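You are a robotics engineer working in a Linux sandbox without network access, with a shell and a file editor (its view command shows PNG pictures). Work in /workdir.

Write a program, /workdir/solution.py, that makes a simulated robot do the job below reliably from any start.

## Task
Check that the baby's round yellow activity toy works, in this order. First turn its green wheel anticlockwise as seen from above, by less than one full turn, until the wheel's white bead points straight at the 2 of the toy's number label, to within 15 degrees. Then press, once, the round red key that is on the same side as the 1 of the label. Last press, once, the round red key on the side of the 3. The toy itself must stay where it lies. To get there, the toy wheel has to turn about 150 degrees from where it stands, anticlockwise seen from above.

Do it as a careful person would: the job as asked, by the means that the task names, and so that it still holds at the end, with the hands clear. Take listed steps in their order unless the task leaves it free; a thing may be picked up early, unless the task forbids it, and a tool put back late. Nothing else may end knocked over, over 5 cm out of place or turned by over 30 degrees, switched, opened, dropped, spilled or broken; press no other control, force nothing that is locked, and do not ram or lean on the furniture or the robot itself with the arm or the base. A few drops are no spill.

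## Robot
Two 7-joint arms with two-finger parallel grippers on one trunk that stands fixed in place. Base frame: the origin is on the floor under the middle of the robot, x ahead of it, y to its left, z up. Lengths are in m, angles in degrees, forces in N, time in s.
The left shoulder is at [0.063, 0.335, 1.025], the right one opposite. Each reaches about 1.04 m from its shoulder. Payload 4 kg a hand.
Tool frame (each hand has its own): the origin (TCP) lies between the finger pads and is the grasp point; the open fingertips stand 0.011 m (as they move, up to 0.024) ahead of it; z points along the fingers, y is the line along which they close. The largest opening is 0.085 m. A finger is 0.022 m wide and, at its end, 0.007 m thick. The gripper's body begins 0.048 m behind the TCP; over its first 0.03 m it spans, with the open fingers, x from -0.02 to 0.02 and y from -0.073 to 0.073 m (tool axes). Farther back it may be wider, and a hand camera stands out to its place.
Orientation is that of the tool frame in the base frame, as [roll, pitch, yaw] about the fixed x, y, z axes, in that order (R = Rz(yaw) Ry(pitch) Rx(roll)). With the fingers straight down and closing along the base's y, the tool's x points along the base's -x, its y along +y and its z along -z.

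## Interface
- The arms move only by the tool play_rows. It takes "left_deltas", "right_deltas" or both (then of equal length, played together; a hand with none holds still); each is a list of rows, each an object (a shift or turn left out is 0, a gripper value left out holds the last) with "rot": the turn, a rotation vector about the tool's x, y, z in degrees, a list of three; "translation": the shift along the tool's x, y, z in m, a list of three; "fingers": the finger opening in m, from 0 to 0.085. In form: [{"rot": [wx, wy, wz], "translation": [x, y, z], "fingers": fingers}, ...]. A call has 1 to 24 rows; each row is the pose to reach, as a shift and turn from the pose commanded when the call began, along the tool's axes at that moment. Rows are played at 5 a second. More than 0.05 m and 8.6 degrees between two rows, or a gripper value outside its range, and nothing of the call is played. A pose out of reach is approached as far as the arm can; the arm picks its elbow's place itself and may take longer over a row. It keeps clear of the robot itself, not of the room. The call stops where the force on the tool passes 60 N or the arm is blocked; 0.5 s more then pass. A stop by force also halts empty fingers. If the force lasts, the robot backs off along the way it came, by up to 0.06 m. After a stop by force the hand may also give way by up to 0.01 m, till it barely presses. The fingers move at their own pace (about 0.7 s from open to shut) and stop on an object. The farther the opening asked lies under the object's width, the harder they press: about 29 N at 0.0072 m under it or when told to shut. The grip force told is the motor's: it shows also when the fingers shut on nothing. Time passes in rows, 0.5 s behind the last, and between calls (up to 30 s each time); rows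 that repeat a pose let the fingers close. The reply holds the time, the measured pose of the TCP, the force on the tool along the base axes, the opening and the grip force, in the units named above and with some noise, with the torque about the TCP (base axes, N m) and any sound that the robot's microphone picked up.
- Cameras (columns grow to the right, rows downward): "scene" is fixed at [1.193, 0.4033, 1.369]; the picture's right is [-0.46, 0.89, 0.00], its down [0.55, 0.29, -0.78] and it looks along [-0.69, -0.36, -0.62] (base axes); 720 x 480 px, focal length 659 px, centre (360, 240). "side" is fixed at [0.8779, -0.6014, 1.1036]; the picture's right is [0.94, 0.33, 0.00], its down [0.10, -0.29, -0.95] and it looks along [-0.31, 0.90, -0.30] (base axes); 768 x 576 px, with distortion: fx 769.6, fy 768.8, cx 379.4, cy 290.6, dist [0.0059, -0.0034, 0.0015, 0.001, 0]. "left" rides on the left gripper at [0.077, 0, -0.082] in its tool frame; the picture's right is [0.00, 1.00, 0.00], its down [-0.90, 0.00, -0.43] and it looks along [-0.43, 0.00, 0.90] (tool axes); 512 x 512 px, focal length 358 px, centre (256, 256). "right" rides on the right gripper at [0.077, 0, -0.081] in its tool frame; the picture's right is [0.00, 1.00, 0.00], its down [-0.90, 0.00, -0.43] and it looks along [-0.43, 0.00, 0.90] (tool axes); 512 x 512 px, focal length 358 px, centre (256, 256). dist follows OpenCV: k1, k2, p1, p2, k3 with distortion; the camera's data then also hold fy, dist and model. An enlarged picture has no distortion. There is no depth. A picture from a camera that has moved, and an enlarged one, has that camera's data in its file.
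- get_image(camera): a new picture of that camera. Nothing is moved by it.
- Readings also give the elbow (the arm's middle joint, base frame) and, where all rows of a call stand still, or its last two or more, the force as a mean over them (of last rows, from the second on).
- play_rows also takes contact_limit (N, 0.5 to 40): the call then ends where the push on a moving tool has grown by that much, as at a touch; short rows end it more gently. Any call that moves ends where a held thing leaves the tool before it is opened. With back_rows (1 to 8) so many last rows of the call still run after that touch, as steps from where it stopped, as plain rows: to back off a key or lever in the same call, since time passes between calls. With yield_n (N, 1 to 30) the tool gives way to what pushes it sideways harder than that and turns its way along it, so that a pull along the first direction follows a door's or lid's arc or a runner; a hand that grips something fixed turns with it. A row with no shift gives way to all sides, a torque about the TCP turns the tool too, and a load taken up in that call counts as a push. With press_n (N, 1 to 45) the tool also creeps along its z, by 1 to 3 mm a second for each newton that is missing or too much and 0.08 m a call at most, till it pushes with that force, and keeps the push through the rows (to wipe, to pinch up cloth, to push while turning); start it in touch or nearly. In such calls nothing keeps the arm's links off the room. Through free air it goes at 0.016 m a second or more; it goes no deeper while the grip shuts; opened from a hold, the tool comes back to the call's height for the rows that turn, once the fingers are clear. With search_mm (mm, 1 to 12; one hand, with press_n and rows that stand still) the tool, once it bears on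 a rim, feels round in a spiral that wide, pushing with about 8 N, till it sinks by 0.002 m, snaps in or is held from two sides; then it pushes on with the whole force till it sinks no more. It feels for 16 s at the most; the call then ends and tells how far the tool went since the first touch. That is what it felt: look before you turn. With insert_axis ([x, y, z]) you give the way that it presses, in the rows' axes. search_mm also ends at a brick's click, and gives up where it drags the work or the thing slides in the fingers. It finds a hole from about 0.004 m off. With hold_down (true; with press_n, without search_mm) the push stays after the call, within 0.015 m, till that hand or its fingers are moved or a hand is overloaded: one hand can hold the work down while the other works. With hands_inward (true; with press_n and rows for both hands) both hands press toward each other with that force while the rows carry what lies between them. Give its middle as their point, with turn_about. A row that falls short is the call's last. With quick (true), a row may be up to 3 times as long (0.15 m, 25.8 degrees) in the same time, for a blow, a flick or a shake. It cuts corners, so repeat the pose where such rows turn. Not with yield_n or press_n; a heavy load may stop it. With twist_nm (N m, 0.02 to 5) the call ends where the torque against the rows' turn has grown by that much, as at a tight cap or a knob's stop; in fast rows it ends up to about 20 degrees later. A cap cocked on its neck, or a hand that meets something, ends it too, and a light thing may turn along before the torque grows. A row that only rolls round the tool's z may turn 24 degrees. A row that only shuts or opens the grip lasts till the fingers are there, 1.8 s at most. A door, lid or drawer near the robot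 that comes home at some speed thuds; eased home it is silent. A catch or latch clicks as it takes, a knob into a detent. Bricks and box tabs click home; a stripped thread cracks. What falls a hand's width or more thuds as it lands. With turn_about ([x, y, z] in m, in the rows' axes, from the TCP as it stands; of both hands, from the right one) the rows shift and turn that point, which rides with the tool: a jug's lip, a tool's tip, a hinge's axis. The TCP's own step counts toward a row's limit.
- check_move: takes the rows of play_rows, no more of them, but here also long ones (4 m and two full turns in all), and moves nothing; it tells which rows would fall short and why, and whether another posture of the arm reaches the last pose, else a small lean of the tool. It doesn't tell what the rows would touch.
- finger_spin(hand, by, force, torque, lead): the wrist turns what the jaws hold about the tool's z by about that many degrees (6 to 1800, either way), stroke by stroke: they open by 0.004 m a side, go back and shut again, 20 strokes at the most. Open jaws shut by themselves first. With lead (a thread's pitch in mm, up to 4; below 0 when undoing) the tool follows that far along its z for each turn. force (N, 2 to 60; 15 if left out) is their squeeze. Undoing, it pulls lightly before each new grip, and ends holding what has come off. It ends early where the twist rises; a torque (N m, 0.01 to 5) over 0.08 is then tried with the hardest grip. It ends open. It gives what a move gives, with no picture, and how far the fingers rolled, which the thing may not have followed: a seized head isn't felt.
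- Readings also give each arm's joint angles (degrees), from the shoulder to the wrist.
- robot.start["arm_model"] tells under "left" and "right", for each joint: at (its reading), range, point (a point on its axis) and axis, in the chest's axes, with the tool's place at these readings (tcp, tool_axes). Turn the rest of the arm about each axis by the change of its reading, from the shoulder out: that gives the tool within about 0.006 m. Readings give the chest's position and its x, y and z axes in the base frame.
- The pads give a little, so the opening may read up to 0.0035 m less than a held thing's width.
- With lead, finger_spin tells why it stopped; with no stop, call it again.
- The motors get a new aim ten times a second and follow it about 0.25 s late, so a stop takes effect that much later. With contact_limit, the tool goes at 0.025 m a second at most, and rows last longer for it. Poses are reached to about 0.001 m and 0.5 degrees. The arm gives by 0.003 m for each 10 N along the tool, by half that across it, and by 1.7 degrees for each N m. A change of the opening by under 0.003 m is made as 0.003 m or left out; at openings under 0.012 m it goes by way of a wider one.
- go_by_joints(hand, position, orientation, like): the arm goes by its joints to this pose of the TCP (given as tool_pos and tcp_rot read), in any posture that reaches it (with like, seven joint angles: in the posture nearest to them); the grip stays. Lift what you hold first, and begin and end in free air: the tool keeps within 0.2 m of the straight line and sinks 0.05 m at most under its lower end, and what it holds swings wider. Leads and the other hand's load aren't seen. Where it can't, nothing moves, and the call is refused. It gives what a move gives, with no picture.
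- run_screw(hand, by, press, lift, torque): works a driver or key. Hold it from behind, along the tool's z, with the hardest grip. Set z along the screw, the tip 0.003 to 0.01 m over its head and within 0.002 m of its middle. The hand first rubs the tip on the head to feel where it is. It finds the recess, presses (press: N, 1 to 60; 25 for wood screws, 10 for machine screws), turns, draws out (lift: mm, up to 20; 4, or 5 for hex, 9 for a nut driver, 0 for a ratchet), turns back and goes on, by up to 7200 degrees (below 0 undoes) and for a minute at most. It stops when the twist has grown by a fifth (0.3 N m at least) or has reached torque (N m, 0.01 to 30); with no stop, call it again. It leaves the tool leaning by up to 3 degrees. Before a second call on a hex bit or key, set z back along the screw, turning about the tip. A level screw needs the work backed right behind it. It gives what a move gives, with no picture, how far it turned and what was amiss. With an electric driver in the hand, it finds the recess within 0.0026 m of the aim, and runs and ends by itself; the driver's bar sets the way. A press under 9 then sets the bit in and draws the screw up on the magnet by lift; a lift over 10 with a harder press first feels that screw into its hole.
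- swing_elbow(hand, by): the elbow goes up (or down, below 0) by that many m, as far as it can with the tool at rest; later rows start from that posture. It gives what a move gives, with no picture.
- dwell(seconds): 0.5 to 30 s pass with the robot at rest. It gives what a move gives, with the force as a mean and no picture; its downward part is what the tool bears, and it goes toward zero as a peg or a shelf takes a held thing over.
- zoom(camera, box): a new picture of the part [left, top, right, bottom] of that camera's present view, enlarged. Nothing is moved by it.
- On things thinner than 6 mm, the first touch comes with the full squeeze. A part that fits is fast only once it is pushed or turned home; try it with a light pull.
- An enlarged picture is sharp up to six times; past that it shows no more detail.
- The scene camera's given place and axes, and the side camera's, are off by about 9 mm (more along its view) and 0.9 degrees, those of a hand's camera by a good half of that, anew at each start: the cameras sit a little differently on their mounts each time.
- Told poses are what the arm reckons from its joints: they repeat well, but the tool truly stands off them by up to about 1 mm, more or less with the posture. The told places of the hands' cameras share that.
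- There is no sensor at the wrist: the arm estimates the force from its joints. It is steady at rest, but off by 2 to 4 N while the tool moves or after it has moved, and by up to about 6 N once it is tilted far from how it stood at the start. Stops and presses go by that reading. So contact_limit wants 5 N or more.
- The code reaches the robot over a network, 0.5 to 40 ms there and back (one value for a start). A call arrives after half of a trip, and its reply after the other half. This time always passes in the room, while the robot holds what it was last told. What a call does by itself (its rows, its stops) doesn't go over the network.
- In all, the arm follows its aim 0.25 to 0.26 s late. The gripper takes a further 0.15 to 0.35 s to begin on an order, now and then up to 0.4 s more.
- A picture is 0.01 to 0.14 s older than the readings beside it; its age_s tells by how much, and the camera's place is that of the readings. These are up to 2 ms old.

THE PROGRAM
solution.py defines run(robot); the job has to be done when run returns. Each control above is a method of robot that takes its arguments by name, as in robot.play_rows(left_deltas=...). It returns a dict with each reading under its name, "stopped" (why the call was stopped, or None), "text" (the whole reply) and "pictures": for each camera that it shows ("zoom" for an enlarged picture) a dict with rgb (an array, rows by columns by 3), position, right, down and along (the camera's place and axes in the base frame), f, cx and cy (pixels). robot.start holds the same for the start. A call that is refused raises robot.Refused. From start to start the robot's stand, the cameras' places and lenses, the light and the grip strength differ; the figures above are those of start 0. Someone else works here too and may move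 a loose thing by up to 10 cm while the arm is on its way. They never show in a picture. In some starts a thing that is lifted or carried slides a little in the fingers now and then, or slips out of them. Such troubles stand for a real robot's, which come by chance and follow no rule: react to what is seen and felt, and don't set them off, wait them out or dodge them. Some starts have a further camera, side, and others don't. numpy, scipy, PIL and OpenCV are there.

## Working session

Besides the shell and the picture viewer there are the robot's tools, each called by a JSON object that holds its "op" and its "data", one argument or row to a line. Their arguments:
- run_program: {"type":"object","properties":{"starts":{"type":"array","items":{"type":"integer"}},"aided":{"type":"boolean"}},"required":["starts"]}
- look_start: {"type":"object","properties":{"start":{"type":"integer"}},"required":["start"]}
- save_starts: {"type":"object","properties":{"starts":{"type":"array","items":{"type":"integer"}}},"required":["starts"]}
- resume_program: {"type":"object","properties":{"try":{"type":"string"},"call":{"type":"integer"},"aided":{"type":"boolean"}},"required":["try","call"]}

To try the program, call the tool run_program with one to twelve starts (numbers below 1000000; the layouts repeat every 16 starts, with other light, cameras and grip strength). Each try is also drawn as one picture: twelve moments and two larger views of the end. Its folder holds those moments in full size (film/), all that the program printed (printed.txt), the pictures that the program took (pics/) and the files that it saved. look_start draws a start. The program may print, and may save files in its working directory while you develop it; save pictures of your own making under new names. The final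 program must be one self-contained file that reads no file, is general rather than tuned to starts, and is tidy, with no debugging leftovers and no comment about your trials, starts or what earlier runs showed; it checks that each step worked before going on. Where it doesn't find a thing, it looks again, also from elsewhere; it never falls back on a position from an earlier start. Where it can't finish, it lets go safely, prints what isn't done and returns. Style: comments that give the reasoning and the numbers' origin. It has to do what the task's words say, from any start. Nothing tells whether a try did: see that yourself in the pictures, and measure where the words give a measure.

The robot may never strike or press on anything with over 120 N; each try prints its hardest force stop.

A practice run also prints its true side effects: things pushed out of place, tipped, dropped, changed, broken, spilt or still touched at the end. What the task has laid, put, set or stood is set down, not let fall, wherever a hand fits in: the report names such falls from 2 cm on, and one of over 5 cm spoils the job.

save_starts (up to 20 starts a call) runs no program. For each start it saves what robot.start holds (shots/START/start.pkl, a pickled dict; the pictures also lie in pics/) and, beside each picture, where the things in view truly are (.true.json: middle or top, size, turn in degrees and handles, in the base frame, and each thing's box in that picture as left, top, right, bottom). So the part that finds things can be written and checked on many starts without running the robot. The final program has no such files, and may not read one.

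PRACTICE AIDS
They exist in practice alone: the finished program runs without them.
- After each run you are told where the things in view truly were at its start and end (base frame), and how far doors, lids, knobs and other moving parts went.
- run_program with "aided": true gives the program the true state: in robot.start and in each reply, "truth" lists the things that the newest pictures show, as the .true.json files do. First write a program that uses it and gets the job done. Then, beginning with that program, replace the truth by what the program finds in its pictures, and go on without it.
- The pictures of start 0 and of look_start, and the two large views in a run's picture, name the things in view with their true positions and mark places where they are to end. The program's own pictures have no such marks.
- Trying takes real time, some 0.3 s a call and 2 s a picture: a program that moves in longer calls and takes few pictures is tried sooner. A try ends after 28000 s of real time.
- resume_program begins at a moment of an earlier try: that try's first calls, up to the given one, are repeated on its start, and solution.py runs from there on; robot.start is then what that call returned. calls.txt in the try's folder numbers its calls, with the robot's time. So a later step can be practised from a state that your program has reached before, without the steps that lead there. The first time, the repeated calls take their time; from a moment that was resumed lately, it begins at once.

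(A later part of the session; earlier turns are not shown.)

```bash
cd /workdir && sed -n 260,740p dev/main.py
```

```text
                  for digit in "123"]
        for way in (self.slant, self.slant + 180):   # the row may run either way
            blobs.sort(key=lambda blob: places[blob].mean(axis=0) @ toward(way))
            upright = cv2.getRotationMatrix2D((len(ink) / 2,) * 2, -way, 1.0)
            digits = [cv2.warpAffine((blob & ink).astype(np.uint8), upright, ink.shape) for blob in blobs]
            # The likeness is about 0.9 for a whole digit, 0.6 for one partly lost in glare and less upside down.
            if all(glyph(digit) @ model > 0.75 for digit, model in zip(digits, models)):
                return {number: places[blob].mean(axis=0) for number, blob in enumerate(blobs, 1)}
        return None


class Sighting:
    """What one hand picture shows of the toy, whose top lies at height `top`; a part not made out is None."""

    def __init__(self, view, top):
        self.view = view
        self.wheel = self.keys = self.bead = self.digits = self.slant = None
        masks = colours(view.rgb)
        outline = wheel_outline(masks)
        if outline is not None:
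            self.wheel = fit_disc(view, outline, masks, top + WHEEL_RIM, WHEEL_RADIUS)
        if self.wheel is not None:
            self.keys = find_keys(view, masks, self.wheel, top)
            self.bead = find_bead(view, self.wheel, top)
            label = Label(view, self.wheel, top)
            self.digits, self.slant = label.digits, label.slant

    def shows(self, *parts):
        return all(getattr(self, part) is not None for part in ("wheel", *parts))

    def bead_to_two(self):
        """The angle, anticlockwise, from the white bead to the 2, within half a turn."""
        return wrap(bearing(self.digits[2] - self.wheel) - self.bead)


def fit_mount(sightings):
    """The hand camera's mount error and the height of the toy's top that bring the wheel and the keys of
    all sightings onto the same places, and the worst miss that remains."""
    pixels = [s.view.to_pixels([s.wheel, *s.keys]) for s in sightings]
    heights = np.array([[WHEEL_RIM], [KEY_RIM], [KEY_RIM]])
    mount_spread = np.array([0.005] * 3 + [np.radians(0.5)] * 3)   # as stated for the hand cameras
    place_spread = 0.0003                                          # about half a pixel

    def misses(x):
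        places = np.array([View(s.view.picture, x[:6]).to_level(p, x[6] + heights) for s, p in zip(sightings, pixels)])
        return (places - places.mean(axis=0))[..., :2].ravel()

    fit = least_squares(lambda x: np.concatenate([misses(x) / place_spread, x[:6] / mount_spread]),
                        [0.0] * 6 + [sightings[0].wheel[2] - WHEEL_RIM], x_scale=0.01)
    return fit.x[:6], fit.x[6], np.abs(misses(fit.x)).max()


# ---------------------------------------------------------------------------------------- moving

def leaning(heading, tilt):
    """Tool axes with the fingers `tilt` off straight down toward `heading`, closing level, the camera on top."""
    sin, cos = np.sin(np.radians(tilt)), np.cos(np.radians(tilt))
    x, z = cos * toward(heading) + sin * UP, sin * toward(heading) - cos * UP
    return np.column_stack([x, np.cross(z, x), z])


def corner(opening):
    """Midway between the fingertips' lower corners, in the tool frame. The fingers are 0.022 wide and swing
    on links 0.057 long, so their tips stand 0.011 ahead of the TCP when open and 0.024 when shut."""
    def link_reach(width):
        return np.sqrt(0.057 ** 2 - (width / 2 - 0.005) ** 2)
    shut = (link_reach(opening) - link_reach(WIDE)) / (link_reach(0.0) - link_reach(WIDE))
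    return np.array([-0.011, 0.0, 0.011 + 0.013 * shut])


def corner_at(place, axes, opening):
    """The pose that puts those corners at `place`."""
    return place - axes @ corner(opening), axes


class Arm:
    """One arm, moved by poses in the base frame."""

    def __init__(self, robot, hand):
        self.robot, self.hand = robot, hand
        self.note(robot.start)
        self.aim = self.pose
        model = robot.start["arm_model"][hand]
        joints = np.array(model["point"])
        shoulder, elbow, wrist = joints[[1, 3, 5]]
        self.shoulder = robot.start["chest position"] + shoulder @ np.array(robot.start["chest axes"])
        # 0.02 short of the stretched arm leaves the elbow bent by some 25 degrees.
        self.wrist_reach = np.linalg.norm(elbow - shoulder) + np.linalg.norm(wrist - elbow) - 0.02
        self.hand_length = np.linalg.norm(model["tcp"] - wrist)
        # The camera's mount differs between robots: take it from a picture's data.
        picture, (position, axes) = robot.start["pictures"][hand], self.pose
        self.camera_at, self.camera_along = (picture["position"] - position) @ axes, picture["along"] @ axes

    def note(self, reply):
        self.reply = reply
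        self.pose = (np.array(self.reading("tool_pos")),
                     Rotation.from_euler("xyz", self.reading("tcp_rot"), degrees=True).as_matrix())

    def reading(self, name):
        return self.reply[f"{self.hand}_{name}"]

    def corner_height(self):
        position, axes = self.pose
        return (position + axes @ corner(self.reading("opening")))[2]

    def heading_to(self, place):
        return bearing(place - self.shoulder)

    def reaches(self, pose):
        position, axes = pose
        return np.linalg.norm(position - self.hand_length * axes[:, 2] - self.shoulder) < self.wrist_reach

    def tilt_for(self, place):
        """The least tilt at which a whole stroke about `place` is in reach. From 28 degrees on the camera looks
        outward; past 60 the gripper's body would come down on the toy."""
        for tilt in range(28, 61):
            if self.reaches(corner_at(place, leaning(self.heading_to(place) + STROKE / 2, tilt), ON_RIM)):
                return tilt
        raise Trouble("the toy is out of reach")

    def viewing(self, place, distance, side=0.0):
        """The pose from which the camera sees `place` in the middle, `side` degrees round from the shoulder's line."""
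        axes = leaning(self.heading_to(place) + side, self.tilt_for(place))
        return place - axes @ (self.camera_at + distance * self.camera_along), axes

    def play(self, poses, fingers, **limits):
        """Play these poses as rows. Rows count from the pose last commanded, so that is kept as `aim`: where
        the hand bears on something, the arm gives and stands off it."""
        for first in range(0, len(poses), 24):
            batch, (position, axes) = poses[first:first + 24], self.aim
            rows = [{"translation": ((p - position) @ axes).tolist(),
                     "rot": Rotation.from_matrix(axes.T @ a).as_rotvec(degrees=True).tolist(),
                     **({} if fingers is None else {"fingers": fingers})} for p, a in batch]
            self.note(self.robot.play_rows(**{f"{self.hand}_deltas": rows}, **limits))
            if self.reply["stopped"]:
                self.aim = self.pose
                raise Trouble(f"the {self.hand} arm was stopped: {self.reply['stopped']}")
            self.aim = batch[-1]

    def glide(self, pose, fingers=None, step=0.03, rest=1, **limits):
        """Take the aim straight to `pose`, by rows of `step` and 7 degrees at most, and rest there for some rows."""
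        position, axes = self.aim
        shift, turn = pose[0] - position, Rotation.from_matrix(axes.T @ pose[1]).as_rotvec()
        count = int(max(np.linalg.norm(shift) / step, np.degrees(np.linalg.norm(turn)) / 7)) + 1
        path = [(position + shift * part, axes @ Rotation.from_rotvec(turn * part).as_matrix())
                for part in np.arange(1, count + 1) / count]
        self.play(path + [pose] * rest, fingers, **limits)

    def move(self, pose, fingers=None, within=0.002, **options):
        """Go to `pose` through free air. The arm creeps up on it for about a second; a miss that is
        still over `within` then (one number, or one for each axis) is made good from the measured pose."""
        for _ in range(4):
            self.glide(pose, fingers, rest=4, **options)
            miss = np.abs(self.pose[0] - pose[0])
            askew = np.degrees(Rotation.from_matrix(self.pose[1].T @ pose[1]).magnitude())
            if (miss < within).all() and askew < 2.0:
                return
            self.aim = self.pose
        if miss.max() > 0.004 or askew > 2.0:   # a joint at its end isn't told as a stop
            raise Trouble(f"the {self.hand} arm fell short by {miss.max():.3f} m and {askew:.0f} degrees")

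    def fly(self, pose):
        """Go to a pose high in free air by the joints, ending elbow up with the wrist joints mid-range."""
        position, axes = pose
        outward = np.sign(self.shoulder[1])
        like = [-outward * self.heading_to(position), 50.0, 0.0, 65.0, 0.0, 30.0, 0.0]
        angles = Rotation.from_matrix(axes).as_euler("xyz", degrees=True).tolist()
        self.note(self.robot.go_by_joints(hand=self.hand, position=position.tolist(), orientation=angles, like=like))
        self.aim = self.pose
        if self.reply["stopped"]:
            raise Trouble(f"the {self.hand} arm was stopped: {self.reply['stopped']}")

    def set_fingers(self, opening):
        """Three rows, with the half second behind them, cover the gripper's delay and a short way."""
        self.play([self.aim] * 3, opening)

    def rise(self, by):
        self.glide((self.pose[0] + by * UP, self.aim[1]), step=0.015)

    def picture(self):
        return self.robot.get_image(camera=self.hand)["pictures"][self.hand]


# ---------------------------------------------------------------------------------------- the job

class Job:
    def __init__(self, robot):
        self.robot = robot
        self.arm = None
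        self.mount_error = np.zeros(6)
        self.wheel = None       # where the wheel was last seen
        self.top = None         # height of the toy's top
        self.to_turn = None     # how far the wheel has yet to go, anticlockwise
        self.pressed = set()    # digits whose key has gone down: never a second time
        # The hands start clear of everything on the counter; no search goes lower.
        self.safe_height = min(robot.start[f"{hand}_tool_pos"][2] for hand in ("left", "right"))

    # Finding the toy.

    def guesses(self):
        """Where to look with the hand: where the fixed cameras see the wheel now, then all over what is in reach."""
        for camera in ("scene", "side"):
            if camera in self.robot.start["pictures"]:
                place = spot_wheel(View(self.robot.get_image(camera=camera)["pictures"][camera]))
                if place is not None:
                    yield place
        # A picture from the hands' starting height is some 0.4 wide, so these overlap by half.
        for x in (0.8, 0.6):
            for y in (0.0, 0.2, -0.2):
                yield np.array([x, y, self.safe_height - 0.2])

    def choose_arm(self, place):
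        """Work with the arm on the toy's side, and take the other hand out of the wrist's swing."""
        self.arm, idle = sorted((Arm(self.robot, hand) for hand in ("left", "right")),
                                key=lambda arm: level_gap(arm.shoulder, place))
        position, axes = idle.pose
        idle.glide((np.array([position[0] - 0.03, idle.shoulder[1], position[2]]), axes))

    def overview(self, place):
        position, axes = self.arm.viewing(place, FAR)
        return np.array([*position[:2], max(position[2], self.safe_height)]), axes

    def find_toy(self):
        """Bring the hand camera high over the toy; gives a sighting of its wheel and keys."""
        for place in self.guesses():
            if self.arm is None:
                self.choose_arm(place)
            try:
                self.arm.fly(self.overview(place))
                for _ in range(3):   # seen partly or far off the middle, it is looked at again from over it
                    view = View(self.arm.picture(), self.mount_error)
                    seen = spot_wheel(view)
                    if seen is None:
                        break
                    sighting = Sighting(view, seen[2] - WHEEL_RIM)
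                    if sighting.shows("keys") and level_gap(seen, place) < 0.06:
                        self.wheel = sighting.wheel
                        return sighting
                    place = seen
                    self.arm.move(self.overview(place), WIDE)
            except (Trouble, self.robot.Refused) as why:
                print(f"Looking elsewhere: {why}")
        raise Trouble("the toy was not found")

    def sight(self):
        return Sighting(View(self.arm.picture(), self.mount_error), self.top)

    def look(self, *parts, side=0.0):
        """A sighting of the wheel and those parts. A lamp's glare can blank the label; that spot is about as
        wide as the label and follows the camera, so further looks are taken from well aside."""
        for distance, back, left in ((NEAR, 0.0, 0.0), (ASIDE, 0.04, 0.07), (ASIDE, 0.04, -0.07), (ASIDE, 0.09, 0.0)):
            position, axes = self.arm.viewing(self.wheel, distance, side)
            heading = self.arm.heading_to(self.wheel)
            self.arm.move((position - back * toward(heading) + left * toward(heading + 90), axes), WIDE)
            sighting = self.sight()
            if sighting.shows():
                self.wheel = sighting.wheel
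            if sighting.shows(*parts):
                return sighting
        raise Trouble(f"these could not all be made out: {', '.join(('wheel', *parts))}")

    def calibrate(self):
        """The camera sits some 5 mm off its told place, and a grip that far off would shove the toy. Seen
        from two sides the toy seems to circle by that error, which gives it; the high view gives the scale."""
        sightings = [self.find_toy()]
        self.top = self.wheel[2] - WHEEL_RIM
        sightings += [self.look("keys", side=side) for side in (-35.0, 35.0)]
        mount_error, top, miss = fit_mount(sightings)
        if miss > 0.0015 or np.abs(mount_error[:3]).max() > 0.025:   # else five times the stated error
            raise Trouble("the views of the toy disagree")
        self.mount_error, self.top = mount_error, top
        self.wheel = Sighting(View(sightings[-1].view.picture, mount_error), top).wheel
        if self.wheel is None:
            raise Trouble("the wheel's size doesn't fit the views")

    def over_toy(self, place, height):
        return np.array([*place[:2], self.top + height])

    def confirm_unmoved(self):
        """Last look before the fingers go down: the wheel must still be where the move was planned for."""
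        sighting = self.sight()
        if not sighting.shows() or level_gap(sighting.wheel, self.wheel) > 0.004:
            raise Trouble("the toy is not where it was seen")
        return sighting

    def feel_top(self):
        """The views leave the height open by about 0.01. So lower the fingers on both sides of the wheel until
        they stop following; the arm gives about 1 mm a newton out here, which makes that a touch of some 5 N."""
        arm, step = self.arm, 0.003
        axes = leaning(arm.heading_to(self.wheel), arm.tilt_for(self.wheel))
        arm.move(corner_at(self.over_toy(self.wheel, HOVER), axes, AROUND), AROUND)
        sighting = self.confirm_unmoved()
        # One step down first, so that the force is read after the same kind of move as those that follow.
        arm.move(corner_at(self.over_toy(sighting.wheel, HOVER - step), axes, AROUND), within=0.001, contact_limit=10)
        free_force = arm.reading("contact_force")[2]
        while arm.corner_height() > self.top - HOVER:
            before = arm.corner_height()
            arm.glide((arm.aim[0] - step * UP, axes))
            if before - arm.corner_height() < step / 3 and arm.reading("contact_force")[2] - free_force > 1.5:
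                break
        else:
            raise Trouble("the toy's top was not felt")
        error = arm.corner_height() + FINGER_GIVE - self.top
        arm.rise(HOVER)
        self.top += error
        self.wheel = sighting.wheel + error * UP
        self.mount_error[:3] += error * UP @ sighting.view.axes

    def prepare(self):
        self.calibrate()
        self.feel_top()

    # Turning the wheel.

    def measure_turn(self):
        """Update what is left to turn: at first the whole anticlockwise way, later the value nearest the reckoning."""
        sighting = self.look("bead", "digits")
        angle = sighting.bead_to_two()
        self.to_turn = angle % 360.0 if self.to_turn is None else self.to_turn + wrap(angle - self.to_turn)
        return sighting

    def take_rim(self, pose):
        """Pinch the rim at `pose`. The arm may settle 1 mm off its aim, too much for so thin a rim, so the
        height is set by the measured pose and checked again with the wheel held."""
        arm = self.arm
        for _ in range(3):
            arm.move(pose, within=(0.0015, 0.0015, 0.0004), step=0.008, contact_limit=10)
            arm.set_fingers(PINCH)
            held = abs(arm.reading("opening") - ON_RIM) < 0.002 and arm.reading("grasp_force") > 8
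            if held and GRIP_LOW < arm.corner_height() - self.top < GRIP_HIGH:
                return
            arm.set_fingers(AROUND)
        raise Trouble("the fingers did not take the wheel's rim")

    def stroke(self, axis, angle, slant):
        """Pinch the rim, swing by `angle` about the upright through `axis`, let go and lift.
        `slant` is how the label lay before."""
        arm = self.arm
        first, tilt = arm.heading_to(axis) - angle / 2, arm.tilt_for(axis)

        def at(height, turned=0.0):
            return corner_at(self.over_toy(axis, height), leaning(first + turned, tilt), ON_RIM)

        arm.move(at(HOVER), AROUND)
        self.confirm_unmoved()
        self.take_rim(at(GRIP))
        # Every 18 degrees at most the label shows whether the toy holds still; if not, the stroke ends there.
        for turns in np.array_split(np.linspace(0.0, angle, int(abs(angle) / 4) + 2), int(abs(angle) / 18) + 1):
            # Aiming 1.5 mm lower keeps the toy on the counter, whose friction holds it while the wheel turns.
            arm.play([at(GRIP - 0.0015, turned) for turned in turns], PINCH)
            label = Label(View(arm.picture(), self.mount_error), axis, self.top)
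            if label.slant is not None and line_angle(label.slant, slant) > TOY_SLACK:
                break
        self.to_turn -= turns[-1]
        arm.play([at(GRIP, turns[-1])] * 3, AROUND)
        arm.move(at(HOVER, turns[-1]), step=0.01)

    def turn_wheel(self):
        sighting = self.measure_turn()
        axis = self.wheel
        for _ in range(int(abs(self.to_turn) / STROKE) + 4):
            # A bead a little past the 2 stays there, since the wheel is to go anticlockwise.
            if -ACCEPT_WITHIN < self.to_turn < AIM_WITHIN:
                return
            # Each grip centres the wheel on the hand's axis. Keeping that axis keeps the few mm that the camera
            # still errs by from adding up, stroke by stroke, to a shift of the toy.
            if level_gap(self.wheel, axis) > 0.005:
                axis = self.wheel
            way, slant = self.to_turn - AIM_SHORT, sighting.slant
            self.stroke(axis, way / np.ceil(abs(way) / STROKE), slant)
            sighting = self.measure_turn()
            if line_angle(sighting.slant, slant) > TOY_SLACK:
                raise Trouble(f"the toy has turned by {line_angle(sighting.slant, slant):.0f} degrees")
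        if abs(self.to_turn) > ACCEPT_WITHIN:
            raise Trouble(f"the wheel did not follow; it is {self.to_turn:.0f} degrees short")

    # Pressing the keys.

    def push_key(self, key, axes):
        """Push straight down until the key has clicked and is home, and no harder, as force drags the toy.
        45 N is more than any control takes. Tells whether the key went down."""
        arm, clicked = self.arm, False
        # An aim 5 mm under the key's end makes about 6 N and takes a light key home in one smooth move;
        # a stiffer one gets 2 N more each time.
        for aim in np.arange(KEY_BOTTOM - 0.005, -0.05, -0.002):
            arm.glide(corner_at(self.over_toy(key, aim), axes, 0.0), step=0.002)
            if clicked:
                break
            clicked = "click" in arm.reply["text"]
            force = arm.reading("contact_force")[2]
            short = arm.corner_height() + FINGER_GIVE - self.top - KEY_BOTTOM
            if clicked and short < 0.0:
                break
            if not clicked and (force > 45 or (force > 12 and short < 0.0005) or short < -0.004):
                return abs(short) < 0.0015   # unheard, the height at which it stopped has to tell
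        return clicked

    def press_key(self, digit):
        arm = self.arm
        if digit in self.pressed:
            return
        sighting = self.look("keys", "digits")
        side = sighting.digits[digit] - sighting.digits[2]
        key = max(sighting.keys, key=lambda k: k @ side)
        heading = arm.heading_to(key)
        axes = leaning(heading, arm.tilt_for(self.wheel))
        above, near = (corner_at(self.over_toy(key, height), axes, 0.0) for height in (HOVER + 0.005, KEY_TOP + 0.004))
        arm.move(above, 0.0)
        if (self.wheel - key) @ toward(heading) > 0.005:   # over a key beside or beyond it, the hand hides the wheel
            self.confirm_unmoved()
        arm.move(near, within=0.0015, step=0.01)
        try:
            if self.push_key(key, axes):
                self.pressed.add(digit)
        except Trouble as why:
            raise GiveUp(f"{why}; the key may have gone down, and must not be pressed twice")
        arm.glide(near, step=0.002, rest=0)   # unloaded slowly, the tip doesn't pull the toy along
        arm.move(above, step=0.01)
        if digit not in self.pressed:
            if level_gap(self.look().wheel, sighting.wheel) > 2 * KEY_RADIUS:
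                raise Trouble("the toy had been moved, so the push missed the key")
            raise GiveUp("the key neither clicked nor went down as it should")

    # The whole.

    def let_go(self):
        """Free the wheel if it is held, and rise straight up, clear of the toy."""
        arm = self.arm
        if arm is not None and arm.pose[0][2] < self.safe_height - 0.02:
            if 0.01 < arm.reading("opening") < AROUND - 0.003:
                arm.set_fingers(AROUND)
            arm.rise(0.04)
            position, axes = arm.pose
            # Higher up the wrist needs to come nearer the shoulder.
            arm.glide((position + 0.08 * UP - 0.05 * toward(arm.heading_to(position)), axes), WIDE)

    def attempt(self, step, *arguments):
        """Do a step; after trouble, let go, find the toy afresh and try again. Gives the last trouble, or None."""
        trouble = None
        for _ in range(4):
            try:
                if trouble is not None:
                    print(f"Trying again: {trouble}")
                    self.let_go()
                    if step != self.prepare:
                        self.prepare()
                step(*arguments)
                return None
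            except GiveUp as why:
                return why
            except (Trouble, self.robot.Refused) as why:
                trouble = why
        return trouble

    def check_wheel(self):
        self.measure_turn()
        if abs(self.to_turn) > 15.0:
            raise Trouble(f"the white bead ends {self.to_turn:.0f} degrees off the 2")


def run(robot):
    job = Job(robot)
    steps = [("find the toy", job.prepare),
             ("turn the wheel", job.turn_wheel),
             ("press the key by the 1", job.press_key, 1),
             ("press the key by the 3", job.press_key, 3),
             ("check the wheel", job.check_wheel)]
    for number, (_, *step) in enumerate(steps):
        trouble = job.attempt(*step)
        if trouble is not None:
            print(f"Stopped: {trouble}. Not done: {', '.join(name for name, *_ in steps[number:])}.")
            break
    else:
        print(f"Done: the white bead is {abs(job.to_turn):.1f} degrees off the 2, and each key was pressed once.")
    try:
        job.let_go()
    except (Trouble, robot.Refused) as why:
        print(f"The hand did not get fully clear: {why}")
```

{"op": "run_program", "data": {
  "starts": [200,201,202,203,204,205,206,207,208,209,210,211],
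  "aided": false
}}

```text
start 200: the program ran to its end; ended at 109 s after 87 calls; force stops 0; side effects: none; picture: runs/016_start200/film.png
truly, at the start (base frame, m): toy wheel middle [0.868, 0.0, 0.759], turned to 60.0 degrees (shut 0.0, open 180.0); left toy key middle [0.832, 0.045, 0.754], slid to -0.0 (shut 0.0, open 0.003); right toy key middle [0.832, -0.045, 0.754], slid to -0.0 (shut 0.0, open 0.003)
truly, at the end (base frame, m): toy wheel middle [0.867, -0.002, 0.759], turned to 211.5 degrees (shut 0.0, open 180.0); left toy key middle [0.833, 0.044, 0.754], slid to -0.0 (shut 0.0, open 0.003); right toy key middle [0.83, -0.046, 0.754], slid to -0.0 (shut 0.0, open 0.003); baby activity toy middle [0.869, -0.002, 0.737], turned -92.0 degrees
truly, parts that move: toy wheel turns from 0 (shut) to 180 (open) degrees: 60 at the start, 58.8 to 211.5 on the way, 211.5 at the end; left toy key slides from 0 (shut) to 3 (open) mm: -0 at the start, -0 to 3 on the way, -0 at the end; right toy key slides from 0 (shut) to 3 (open) mm: -0 at the start, -0 to 3 on the way, -0 at the end
Done: the white bead is 2.0 degrees off the 2, and each key was pressed once.

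start 201: the program ran to its end; ended at 114 s after 90 calls; force stops 0; side effects: none; picture: runs/016_start201/film.png
truly, at the start (base frame, m): toy wheel middle [0.818, 0.0, 0.759], turned to 60.0 degrees (shut 0.0, open 180.0); left toy key middle [0.782, 0.045, 0.754], slid to -0.0 (shut 0.0, open 0.003); right toy key middle [0.782, -0.045, 0.754], slid to -0.0 (shut 0.0, open 0.003); baby activity toy middle [0.82, 0.0, 0.736], turned -90.0 degrees
truly, at the end (base frame, m): toy wheel middle [0.817, 0.0, 0.759], turned to 211.6 degrees (shut 0.0, open 180.0); left toy key middle [0.781, 0.045, 0.754], slid to -0.0 (shut 0.0, open 0.003); right toy key middle [0.781, -0.045, 0.754], slid to -0.0 (shut 0.0, open 0.003); baby activity toy middle [0.819, 0.0, 0.737], turned -90.0 degrees
truly, parts that move: toy wheel turns from 0 (shut) to 180 (open) degrees: 60 at the start, 60 to 211.6 on the way, 211.6 at the end; left toy key slides from 0 (shut) to 3 (open) mm: -0 at the start, -0 to 3 on the way, -0 at the end; right toy key slides from 0 (shut) to 3 (open) mm: -0 at the start, -0 to 3 on the way, -0 at the end
Done: the white bead is 1.8 degrees off the 2, and each key was pressed once.

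start 202: the program ran to its end; ended at 118 s after 94 calls; force stops 0; side effects: none; picture: runs/016_start202/film.png
truly, at the start (base frame, m): toy wheel middle [0.868, 0.0, 0.759], turned to 60.0 degrees (shut 0.0, open 180.0); left toy key middle [0.832, 0.045, 0.754], slid to -0.0 (shut 0.0, open 0.003); right toy key middle [0.832, -0.045, 0.754], slid to -0.0 (shut 0.0, open 0.003); baby activity toy middle [0.87, 0.0, 0.736], turned -90.0 degrees
truly, at the end (base frame, m): toy wheel middle [0.867, -0.001, 0.759], turned to 212.6 degrees (shut 0.0, open 180.0); left toy key middle [0.833, 0.045, 0.754], slid to -0.0 (shut 0.0, open 0.003); right toy key middle [0.829, -0.045, 0.754], slid to -0.0 (shut 0.0, open 0.003); baby activity toy middle [0.869, -0.001, 0.737], turned -92.0 degrees
truly, parts that move: toy wheel turns from 0 (shut) to 180 (open) degrees: 60 at the start, 59.4 to 212.6 on the way, 212.6 at the end; left toy key slides from 0 (shut) to 3 (open) mm: -0 at the start, -0 to 3 on the way, -0 at the end; right toy key slides from 0 (shut) to 3 (open) mm: -0 at the start, -0 to 3 on the way, -0 at the end
Done: the white bead is 0.7 degrees off the 2, and each key was pressed once.

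start 203: the program ran to its end; ended at 112 s after 89 calls; force stops 0; side effects: none; picture: runs/016_start203/film.png
truly, at the start (base frame, m): toy wheel middle [0.868, 0.0, 0.759], turned to 60.0 degrees (shut 0.0, open 180.0); left toy key middle [0.832, 0.045, 0.754], slid to -0.0 (shut 0.0, open 0.003); right toy key middle [0.832, -0.045, 0.754], slid to -0.0 (shut 0.0, open 0.003)
truly, at the end (base frame, m): toy wheel middle [0.866, -0.001, 0.759], turned to 211.8 degrees (shut 0.0, open 180.0); left toy key middle [0.831, 0.044, 0.754], slid to -0.0 (shut 0.0, open 0.003); right toy key middle [0.829, -0.046, 0.754], slid to -0.0 (shut 0.0, open 0.003); baby activity toy middle [0.868, -0.001, 0.737], turned -91.0 degrees
truly, parts that move: toy wheel turns from 0 (shut) to 180 (open) degrees: 60 at the start, 58 to 211.8 on the way, 211.8 at the end; left toy key slides from 0 (shut) to 3 (open) mm: -0 at the start, -0 to 3 on the way, -0 at the end; right toy key slides from 0 (shut) to 3 (open) mm: -0 at the start, -0 to 3 on the way, -0 at the end
Done: the white bead is 1.9 degrees off the 2, and each key was pressed once.

start 204: the program ran to its end; ended at 114 s after 92 calls; force stops 0; side effects: none; picture: runs/016_start204/film.png
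truly, at the start (base frame, m): toy wheel middle [0.868, 0.0, 0.759], turned to 60.0 degrees (shut 0.0, open 180.0); left toy key middle [0.832, 0.045, 0.754], slid to -0.0 (shut 0.0, open 0.003); right toy key middle [0.832, -0.045, 0.754], slid to -0.0 (shut 0.0, open 0.003)
truly, at the end (base frame, m): toy wheel middle [0.869, -0.001, 0.759], turned to 210.2 degrees (shut 0.0, open 180.0); left toy key middle [0.833, 0.044, 0.754], slid to -0.0 (shut 0.0, open 0.003); right toy key middle [0.833, -0.046, 0.754], slid to -0.0 (shut 0.0, open 0.003); baby activity toy middle [0.871, -0.001, 0.737], turned -90.0 degrees
truly, parts that move: toy wheel turns from 0 (shut) to 180 (open) degrees: 60 at the start, 59 to 210.2 on the way, 210.2 at the end; left toy key slides from 0 (shut) to 3 (open) mm: -0 at the start, -0 to 3 on the way, -0 at the end; right toy key slides from 0 (shut) to 3 (open) mm: -0 at the start, -0 to 3 on the way, -0 at the end
Done: the white bead is 3.3 degrees off the 2, and each key was pressed once.

start 205: the program ran to its end; ended at 110 s after 86 calls; force stops 0; side effects: none; picture: runs/016_start205/film.png
truly, at the start (base frame, m): toy wheel middle [0.868, 0.0, 0.759], turned to 60.0 degrees (shut 0.0, open 180.0); left toy key middle [0.832, 0.045, 0.754], slid to -0.0 (shut 0.0, open 0.003); right toy key middle [0.832, -0.045, 0.754], slid to -0.0 (shut 0.0, open 0.003)
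truly, at the end (base frame, m): toy wheel middle [0.866, -0.001, 0.759], turned to 212.3 degrees (shut 0.0, open 180.0); left toy key middle [0.831, 0.045, 0.754], slid to -0.0 (shut 0.0, open 0.003); right toy key middle [0.83, -0.045, 0.754], slid to -0.0 (shut 0.0, open 0.003); baby activity toy middle [0.868, -0.001, 0.737], turned -91.0 degrees
truly, parts that move: toy wheel turns from 0 (shut) to 180 (open) degrees: 60 at the start, 60 to 212.3 on the way, 212.3 at the end; left toy key slides from 0 (shut) to 3 (open) mm: -0 at the start, -0 to 2.9 on the way, -0 at the end; right toy key slides from 0 (shut) to 3 (open) mm: -0 at the start, -0 to 3 on the way, -0 at the end
Done: the white bead is 1.9 degrees off the 2, and each key was pressed once.

start 206: the program ran to its end; ended at 113 s after 88 calls; force stops 0; side effects: none; picture: runs/016_start206/film.png
truly, at the start (base frame, m): toy wheel middle [0.868, 0.0, 0.759], turned to 60.0 degrees (shut 0.0, open 180.0); left toy key middle [0.832, 0.045, 0.754], slid to -0.0 (shut 0.0, open 0.003); right toy key middle [0.832, -0.045, 0.754], slid to -0.0 (shut 0.0, open 0.003)
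truly, at the end (base frame, m): toy wheel middle [0.868, 0.0, 0.759], turned to 212.6 degrees (shut 0.0, open 180.0); left toy key middle [0.834, 0.047, 0.754], slid to -0.0 (shut 0.0, open 0.003); right toy key middle [0.829, -0.043, 0.754], slid to -0.0 (shut 0.0, open 0.003); baby activity toy middle [0.87, 0.0, 0.737], turned -93.0 degrees
truly, parts that move: toy wheel turns from 0 (shut) to 180 (open) degrees: 60 at the start, 60 to 212.7 on the way, 212.6 at the end; left toy key slides from 0 (shut) to 3 (open) mm: -0 at the start, -0 to 3 on the way, -0 at the end; right toy key slides from 0 (shut) to 3 (open) mm: -0 at the start, -0 to 3 on the way, -0 at the end
Done: the white bead is 0.6 degrees off the 2, and each key was pressed once.

start 207: the program ran to its end; ended at 117 s after 96 calls; force stops 0; side effects: none; picture: runs/016_start207/film.png
truly, at the start (base frame, m): toy wheel middle [0.868, 0.0, 0.759], turned to 60.0 degrees (shut 0.0, open 180.0); left toy key middle [0.832, 0.045, 0.754], slid to -0.0 (shut 0.0, open 0.003); right toy key middle [0.832, -0.045, 0.754], slid to -0.0 (shut 0.0, open 0.003)
truly, at the end (base frame, m): toy wheel middle [0.867, -0.001, 0.759], turned to 209.6 degrees (shut 0.0, open 180.0); left toy key middle [0.828, 0.042, 0.754], slid to -0.0 (shut 0.0, open 0.003); right toy key middle [0.834, -0.048, 0.754], slid to -0.0 (shut 0.0, open 0.003); baby activity toy middle [0.869, 0.0, 0.737], turned -86.0 degrees
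truly, parts that move: toy wheel turns from 0 (shut) to 180 (open) degrees: 60 at the start, 59.4 to 210.3 on the way, 209.6 at the end; left toy key slides from 0 (shut) to 3 (open) mm: -0 at the start, -0 to 3 on the way, -0 at the end; right toy key slides from 0 (shut) to 3 (open) mm: -0 at the start, -0 to 3 on the way, -0 at the end
Done: the white bead is 4.1 degrees off the 2, and each key was pressed once.

start 208: the program ran to its end; ended at 114 s after 88 calls; force stops 0; side effects: none; picture: runs/016_start208/film.png
truly, at the start (base frame, m): toy wheel middle [0.868, 0.05, 0.759], turned to 60.0 degrees (shut 0.0, open 180.0); left toy key middle [0.832, 0.095, 0.754], slid to -0.0 (shut 0.0, open 0.003); right toy key middle [0.832, 0.005, 0.754], slid to -0.0 (shut 0.0, open 0.003); baby activity toy middle [0.87, 0.05, 0.736], turned -90.0 degrees
truly, at the end (base frame, m): toy wheel middle [0.867, 0.049, 0.759], turned to 212.2 degrees (shut 0.0, open 180.0); left toy key middle [0.832, 0.095, 0.754], slid to -0.0 (shut 0.0, open 0.003); right toy key middle [0.83, 0.005, 0.754], slid to -0.0 (shut 0.0, open 0.003); baby activity toy middle [0.869, 0.049, 0.737], turned -91.0 degrees
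truly, parts that move: toy wheel turns from 0 (shut) to 180 (open) degrees: 60 at the start, 59.5 to 212.2 on the way, 212.2 at the end; left toy key slides from 0 (shut) to 3 (open) mm: -0 at the start, -0 to 3 on the way, -0 at the end; right toy key slides from 0 (shut) to 3 (open) mm: -0 at the start, -0 to 3 on the way, -0 at the end
Done: the white bead is 1.4 degrees off the 2, and each key was pressed once.

start 209: the program ran to its end; ended at 112 s after 90 calls; force stops 0; side effects: none; picture: runs/016_start209/film.png
truly, at the start (base frame, m): toy wheel middle [0.818, 0.0, 0.759], turned to 60.0 degrees (shut 0.0, open 180.0); left toy key middle [0.782, 0.045, 0.754], slid to -0.0 (shut 0.0, open 0.003); right toy key middle [0.782, -0.045, 0.754], slid to -0.0 (shut 0.0, open 0.003); baby activity toy middle [0.82, 0.0, 0.736], turned -90.0 degrees
truly, at the end (base frame, m): toy wheel middle [0.816, 0.0, 0.759], turned to 211.7 degrees (shut 0.0, open 180.0); left toy key middle [0.781, 0.045, 0.754], slid to -0.0 (shut 0.0, open 0.003); right toy key middle [0.78, -0.045, 0.754], slid to -0.0 (shut 0.0, open 0.003); baby activity toy middle [0.818, 0.0, 0.737], turned -91.0 degrees
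truly, parts that move: toy wheel turns from 0 (shut) to 180 (open) degrees: 60 at the start, 59.5 to 211.7 on the way, 211.7 at the end; left toy key slides from 0 (shut) to 3 (open) mm: -0 at the start, -0 to 3 on the way, -0 at the end; right toy key slides from 0 (shut) to 3 (open) mm: -0 at the start, -0 to 3 on the way, -0 at the end
Done: the white bead is 1.9 degrees off the 2, and each key was pressed once.

start 210: the program ran to its end; ended at 112 s after 90 calls; force stops 0; side effects: none; picture: runs/016_start210/film.png
truly, at the start (base frame, m): toy wheel middle [0.868, 0.0, 0.759], turned to 60.0 degrees (shut 0.0, open 180.0); left toy key middle [0.832, 0.045, 0.754], slid to -0.0 (shut 0.0, open 0.003); right toy key middle [0.832, -0.045, 0.754], slid to -0.0 (shut 0.0, open 0.003); baby activity toy middle [0.87, 0.0, 0.736], turned -90.0 degrees
truly, at the end (base frame, m): toy wheel middle [0.869, -0.001, 0.759], turned to 210.8 degrees (shut 0.0, open 180.0); left toy key middle [0.832, 0.044, 0.754], slid to -0.0 (shut 0.0, open 0.003); right toy key middle [0.833, -0.046, 0.754], slid to -0.0 (shut 0.0, open 0.003); baby activity toy middle [0.871, -0.001, 0.737], turned -90.0 degrees
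truly, parts that move: toy wheel turns from 0 (shut) to 180 (open) degrees: 60 at the start, 58.9 to 210.9 on the way, 210.8 at the end; left toy key slides from 0 (shut) to 3 (open) mm: -0 at the start, -0 to 3 on the way, -0 at the end; right toy key slides from 0 (shut) to 3 (open) mm: -0 at the start, -0 to 3 on the way, -0 at the end
Done: the white bead is 2.5 degrees off the 2, and each key was pressed once.

start 211: the program ran to its end; ended at 118 s after 92 calls; force stops 0; side effects: none; picture: runs/016_start211/film.png
truly, at the start (base frame, m): toy wheel middle [0.868, 0.05, 0.759], turned to 60.0 degrees (shut 0.0, open 180.0); left toy key middle [0.832, 0.095, 0.754], slid to -0.0 (shut 0.0, open 0.003); right toy key middle [0.832, 0.005, 0.754], slid to -0.0 (shut 0.0, open 0.003)
truly, at the end (base frame, m): toy wheel middle [0.866, 0.05, 0.759], turned to 211.6 degrees (shut 0.0, open 180.0); left toy key middle [0.831, 0.096, 0.754], slid to -0.0 (shut 0.0, open 0.003); right toy key middle [0.829, 0.006, 0.754], slid to -0.0 (shut 0.0, open 0.003); baby activity toy middle [0.868, 0.05, 0.737], turned -91.0 degrees
truly, parts that move: toy wheel turns from 0 (shut) to 180 (open) degrees: 60 at the start, 60 to 211.6 on the way, 211.6 at the end; left toy key slides from 0 (shut) to 3 (open) mm: -0 at the start, -0 to 3 on the way, -0 at the end; right toy key slides from 0 (shut) to 3 (open) mm: -0 at the start, -0 to 3 on the way, -0 at the end
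Done: the white bead is 1.7 degrees off the 2, and each key was pressed once.
```

View /workdir/runs/016_start207/film.png

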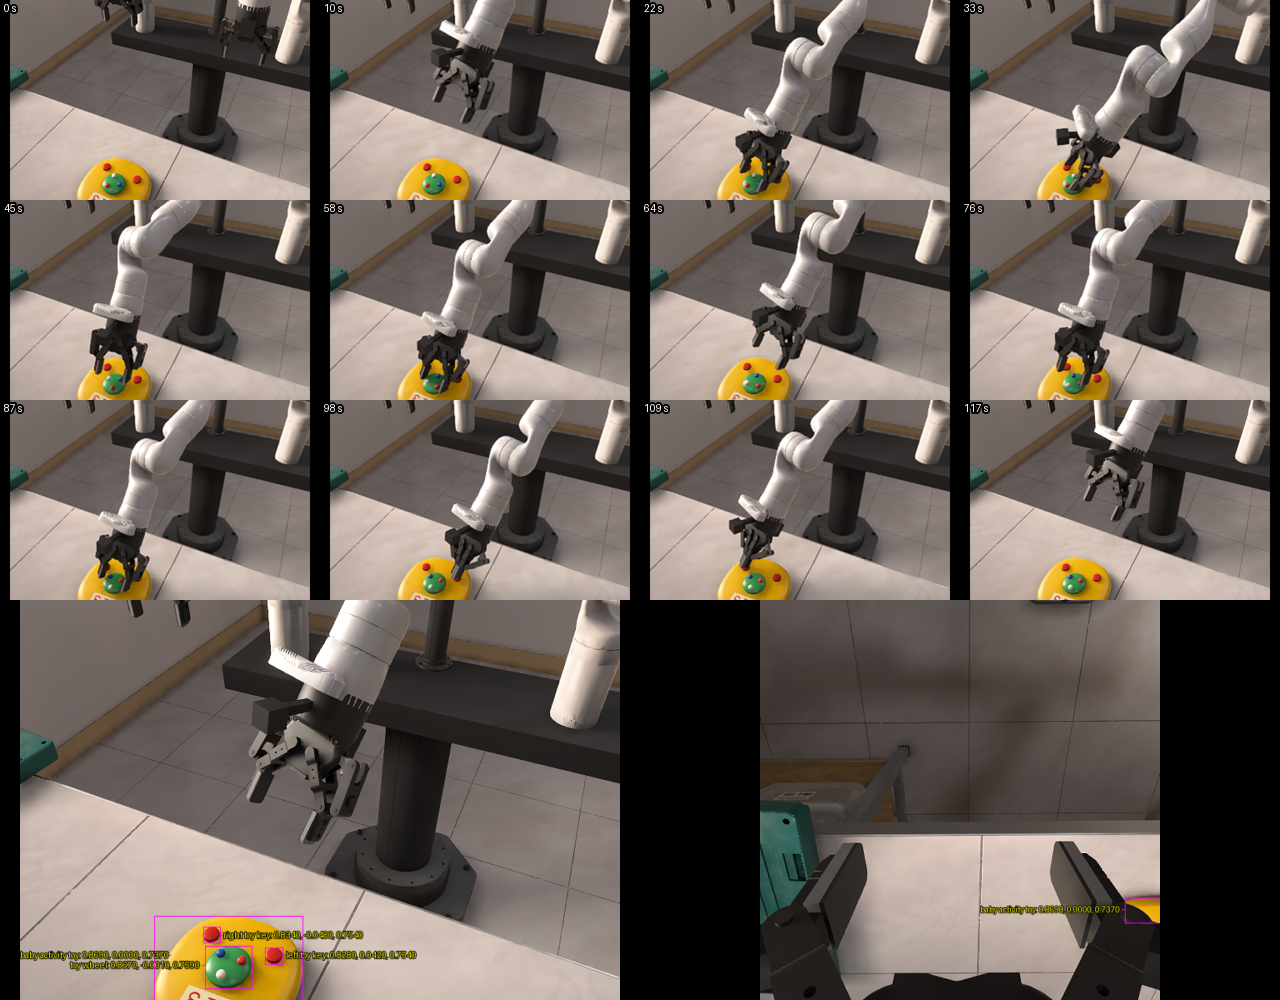

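```bash
cd /workdir && ls runs/016_start207 runs/016_start207/pics runs/016_start207/film && cat runs/016_start207/printed.txt && cut -c1-200 runs/016_start207/calls.txt
```

```text
runs/016_start207:
calls.txt
film
film.png
pics
printed.txt
solution.py

runs/016_start207/film:
00_0s.png
01_10s.png
02_22s.png
03_33s.png
04_45s.png
05_58s.png
06_64s.png
07_76s.png
08_87s.png
09_98s.png
10_109s.png
11_117s.png

runs/016_start207/pics:
000_left.json
000_left.png
000_right.json
000_right.png
000_scene.json
000_scene.png
000_side.json
000_side.png
001_scene.json
001_scene.png
005_left.json
005_left.png
007_left.json
007_left.png
010_left.json
010_left.png
012_left.json
012_left.png
027_left.json
027_left.png
030_left.json
030_left.png
035_left.json
035_left.png
037_left.json
037_left.png
039_left.json
039_left.png
044_left.json
044_left.png
046_left.json
046_left.png
052_left.json
052_left.png
055_left.json
055_left.png
057_left.json
057_left.png
062_left.json
062_left.png
064_left.json
064_left.png
069_left.json
069_left.png
071_left.json
071_left.png
076_left.json
076_left.png
078_left.json
078_left.png
083_left.json
083_left.png
085_left.json
085_left.png
090_left.json
090_left.png
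093_left.json
093_left.png
095_left.json
095_left.png
103_left.json
103_left.png
105_left.json
105_left.png
112_left.json
112_left.png
Done: the white bead is 4.1 degrees off the 2, and each key was pressed once.
1 0.1 s get_image
2 2.0 s play_rows
3 9.7 s go_by_joints
4 9.7 s get_image
5 12.3 s play_rows
6 12.3 s get_image
7 15.9 s play_rows
8 15.9 s get_image
9 18.3 s play_rows
10 18.3 s get_image
11 19.9 s play_rows
12 20.8 s play_rows
13 21.7 s play_rows
14 22.6 s play_rows
15 23.5 s play_rows
16 24.4 s play_rows
17 25.3 s play_rows
18 26.2 s play_rows
19 27.1 s play_rows
20 28.0 s play_rows
21 29.3 s play_rows
22 31.0 s play_rows
23 31.0 s get_image
24 33.2 s play_rows
25 33.2 s get_image
26 35.6 s play_rows
27 37.1 s play_rows
28 38.6 s play_rows
29 38.6 s get_image
30 40.1 s play_rows
31 40.1 s get_image
32 41.5 s play_rows
33 41.5 s get_image
34 43.1 s play_rows
35 45.0 s play_rows
36 47.1 s play_rows
37 47.1 s get_image
38 49.3 s play_rows
39 49.3 s get_image
40 51.7 s play_rows
41 53.2 s play_rows
42 54.7 s play_rows
43 56.2 s play_rows
44 56.2 s get_image
45 57.7 s play_rows
46 57.7 s get_image
47 59.2 s play_rows
48 59.2 s get_image
49 60.3 s play_rows
50 62.2 s play_rows
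51 64.3 s play_rows
52 64.3 s get_image
53 66.1 s play_rows
54 66.1 s get_image
55 68.5 s play_rows
56 70.0 s play_rows
57 71.3 s play_rows
58 71.3 s get_image
59 72.6 s play_rows
60 72.6 s get_image
61 73.8 s play_rows
62 75.7 s play_rows
63 77.4 s play_rows
64 77.4 s get_image
65 79.2 s play_rows
66 79.2 s get_image
67 81.6 s play_rows
68 83.1 s play_rows
69 84.4 s play_rows
70 84.4 s get_image
71 85.7 s play_rows
72 85.7 s get_image
73 86.8 s play_rows
74 88.8 s play_rows
75 90.5 s play_rows
76 90.5 s get_image
77 92.0 s play_rows
78 92.0 s get_image
79 93.8 s play_rows
80 93.8 s get_image
81 95.8 s play_rows
82 97.7 s play_rows
83 99.4 s play_rows
84 101.3 s play_rows
85 103.0 s play_rows
86 103.0 s get_image
87 105.0 s play_rows
88 105.0 s get_image
89 107.0 s play_rows
90 108.8 s play_rows
91 110.5 s play_rows
92 112.5 s play_rows
93 114.4 s play_rows
94 114.4 s get_image
95 115.7 s play_rows
96 117.2 s play_rows
```

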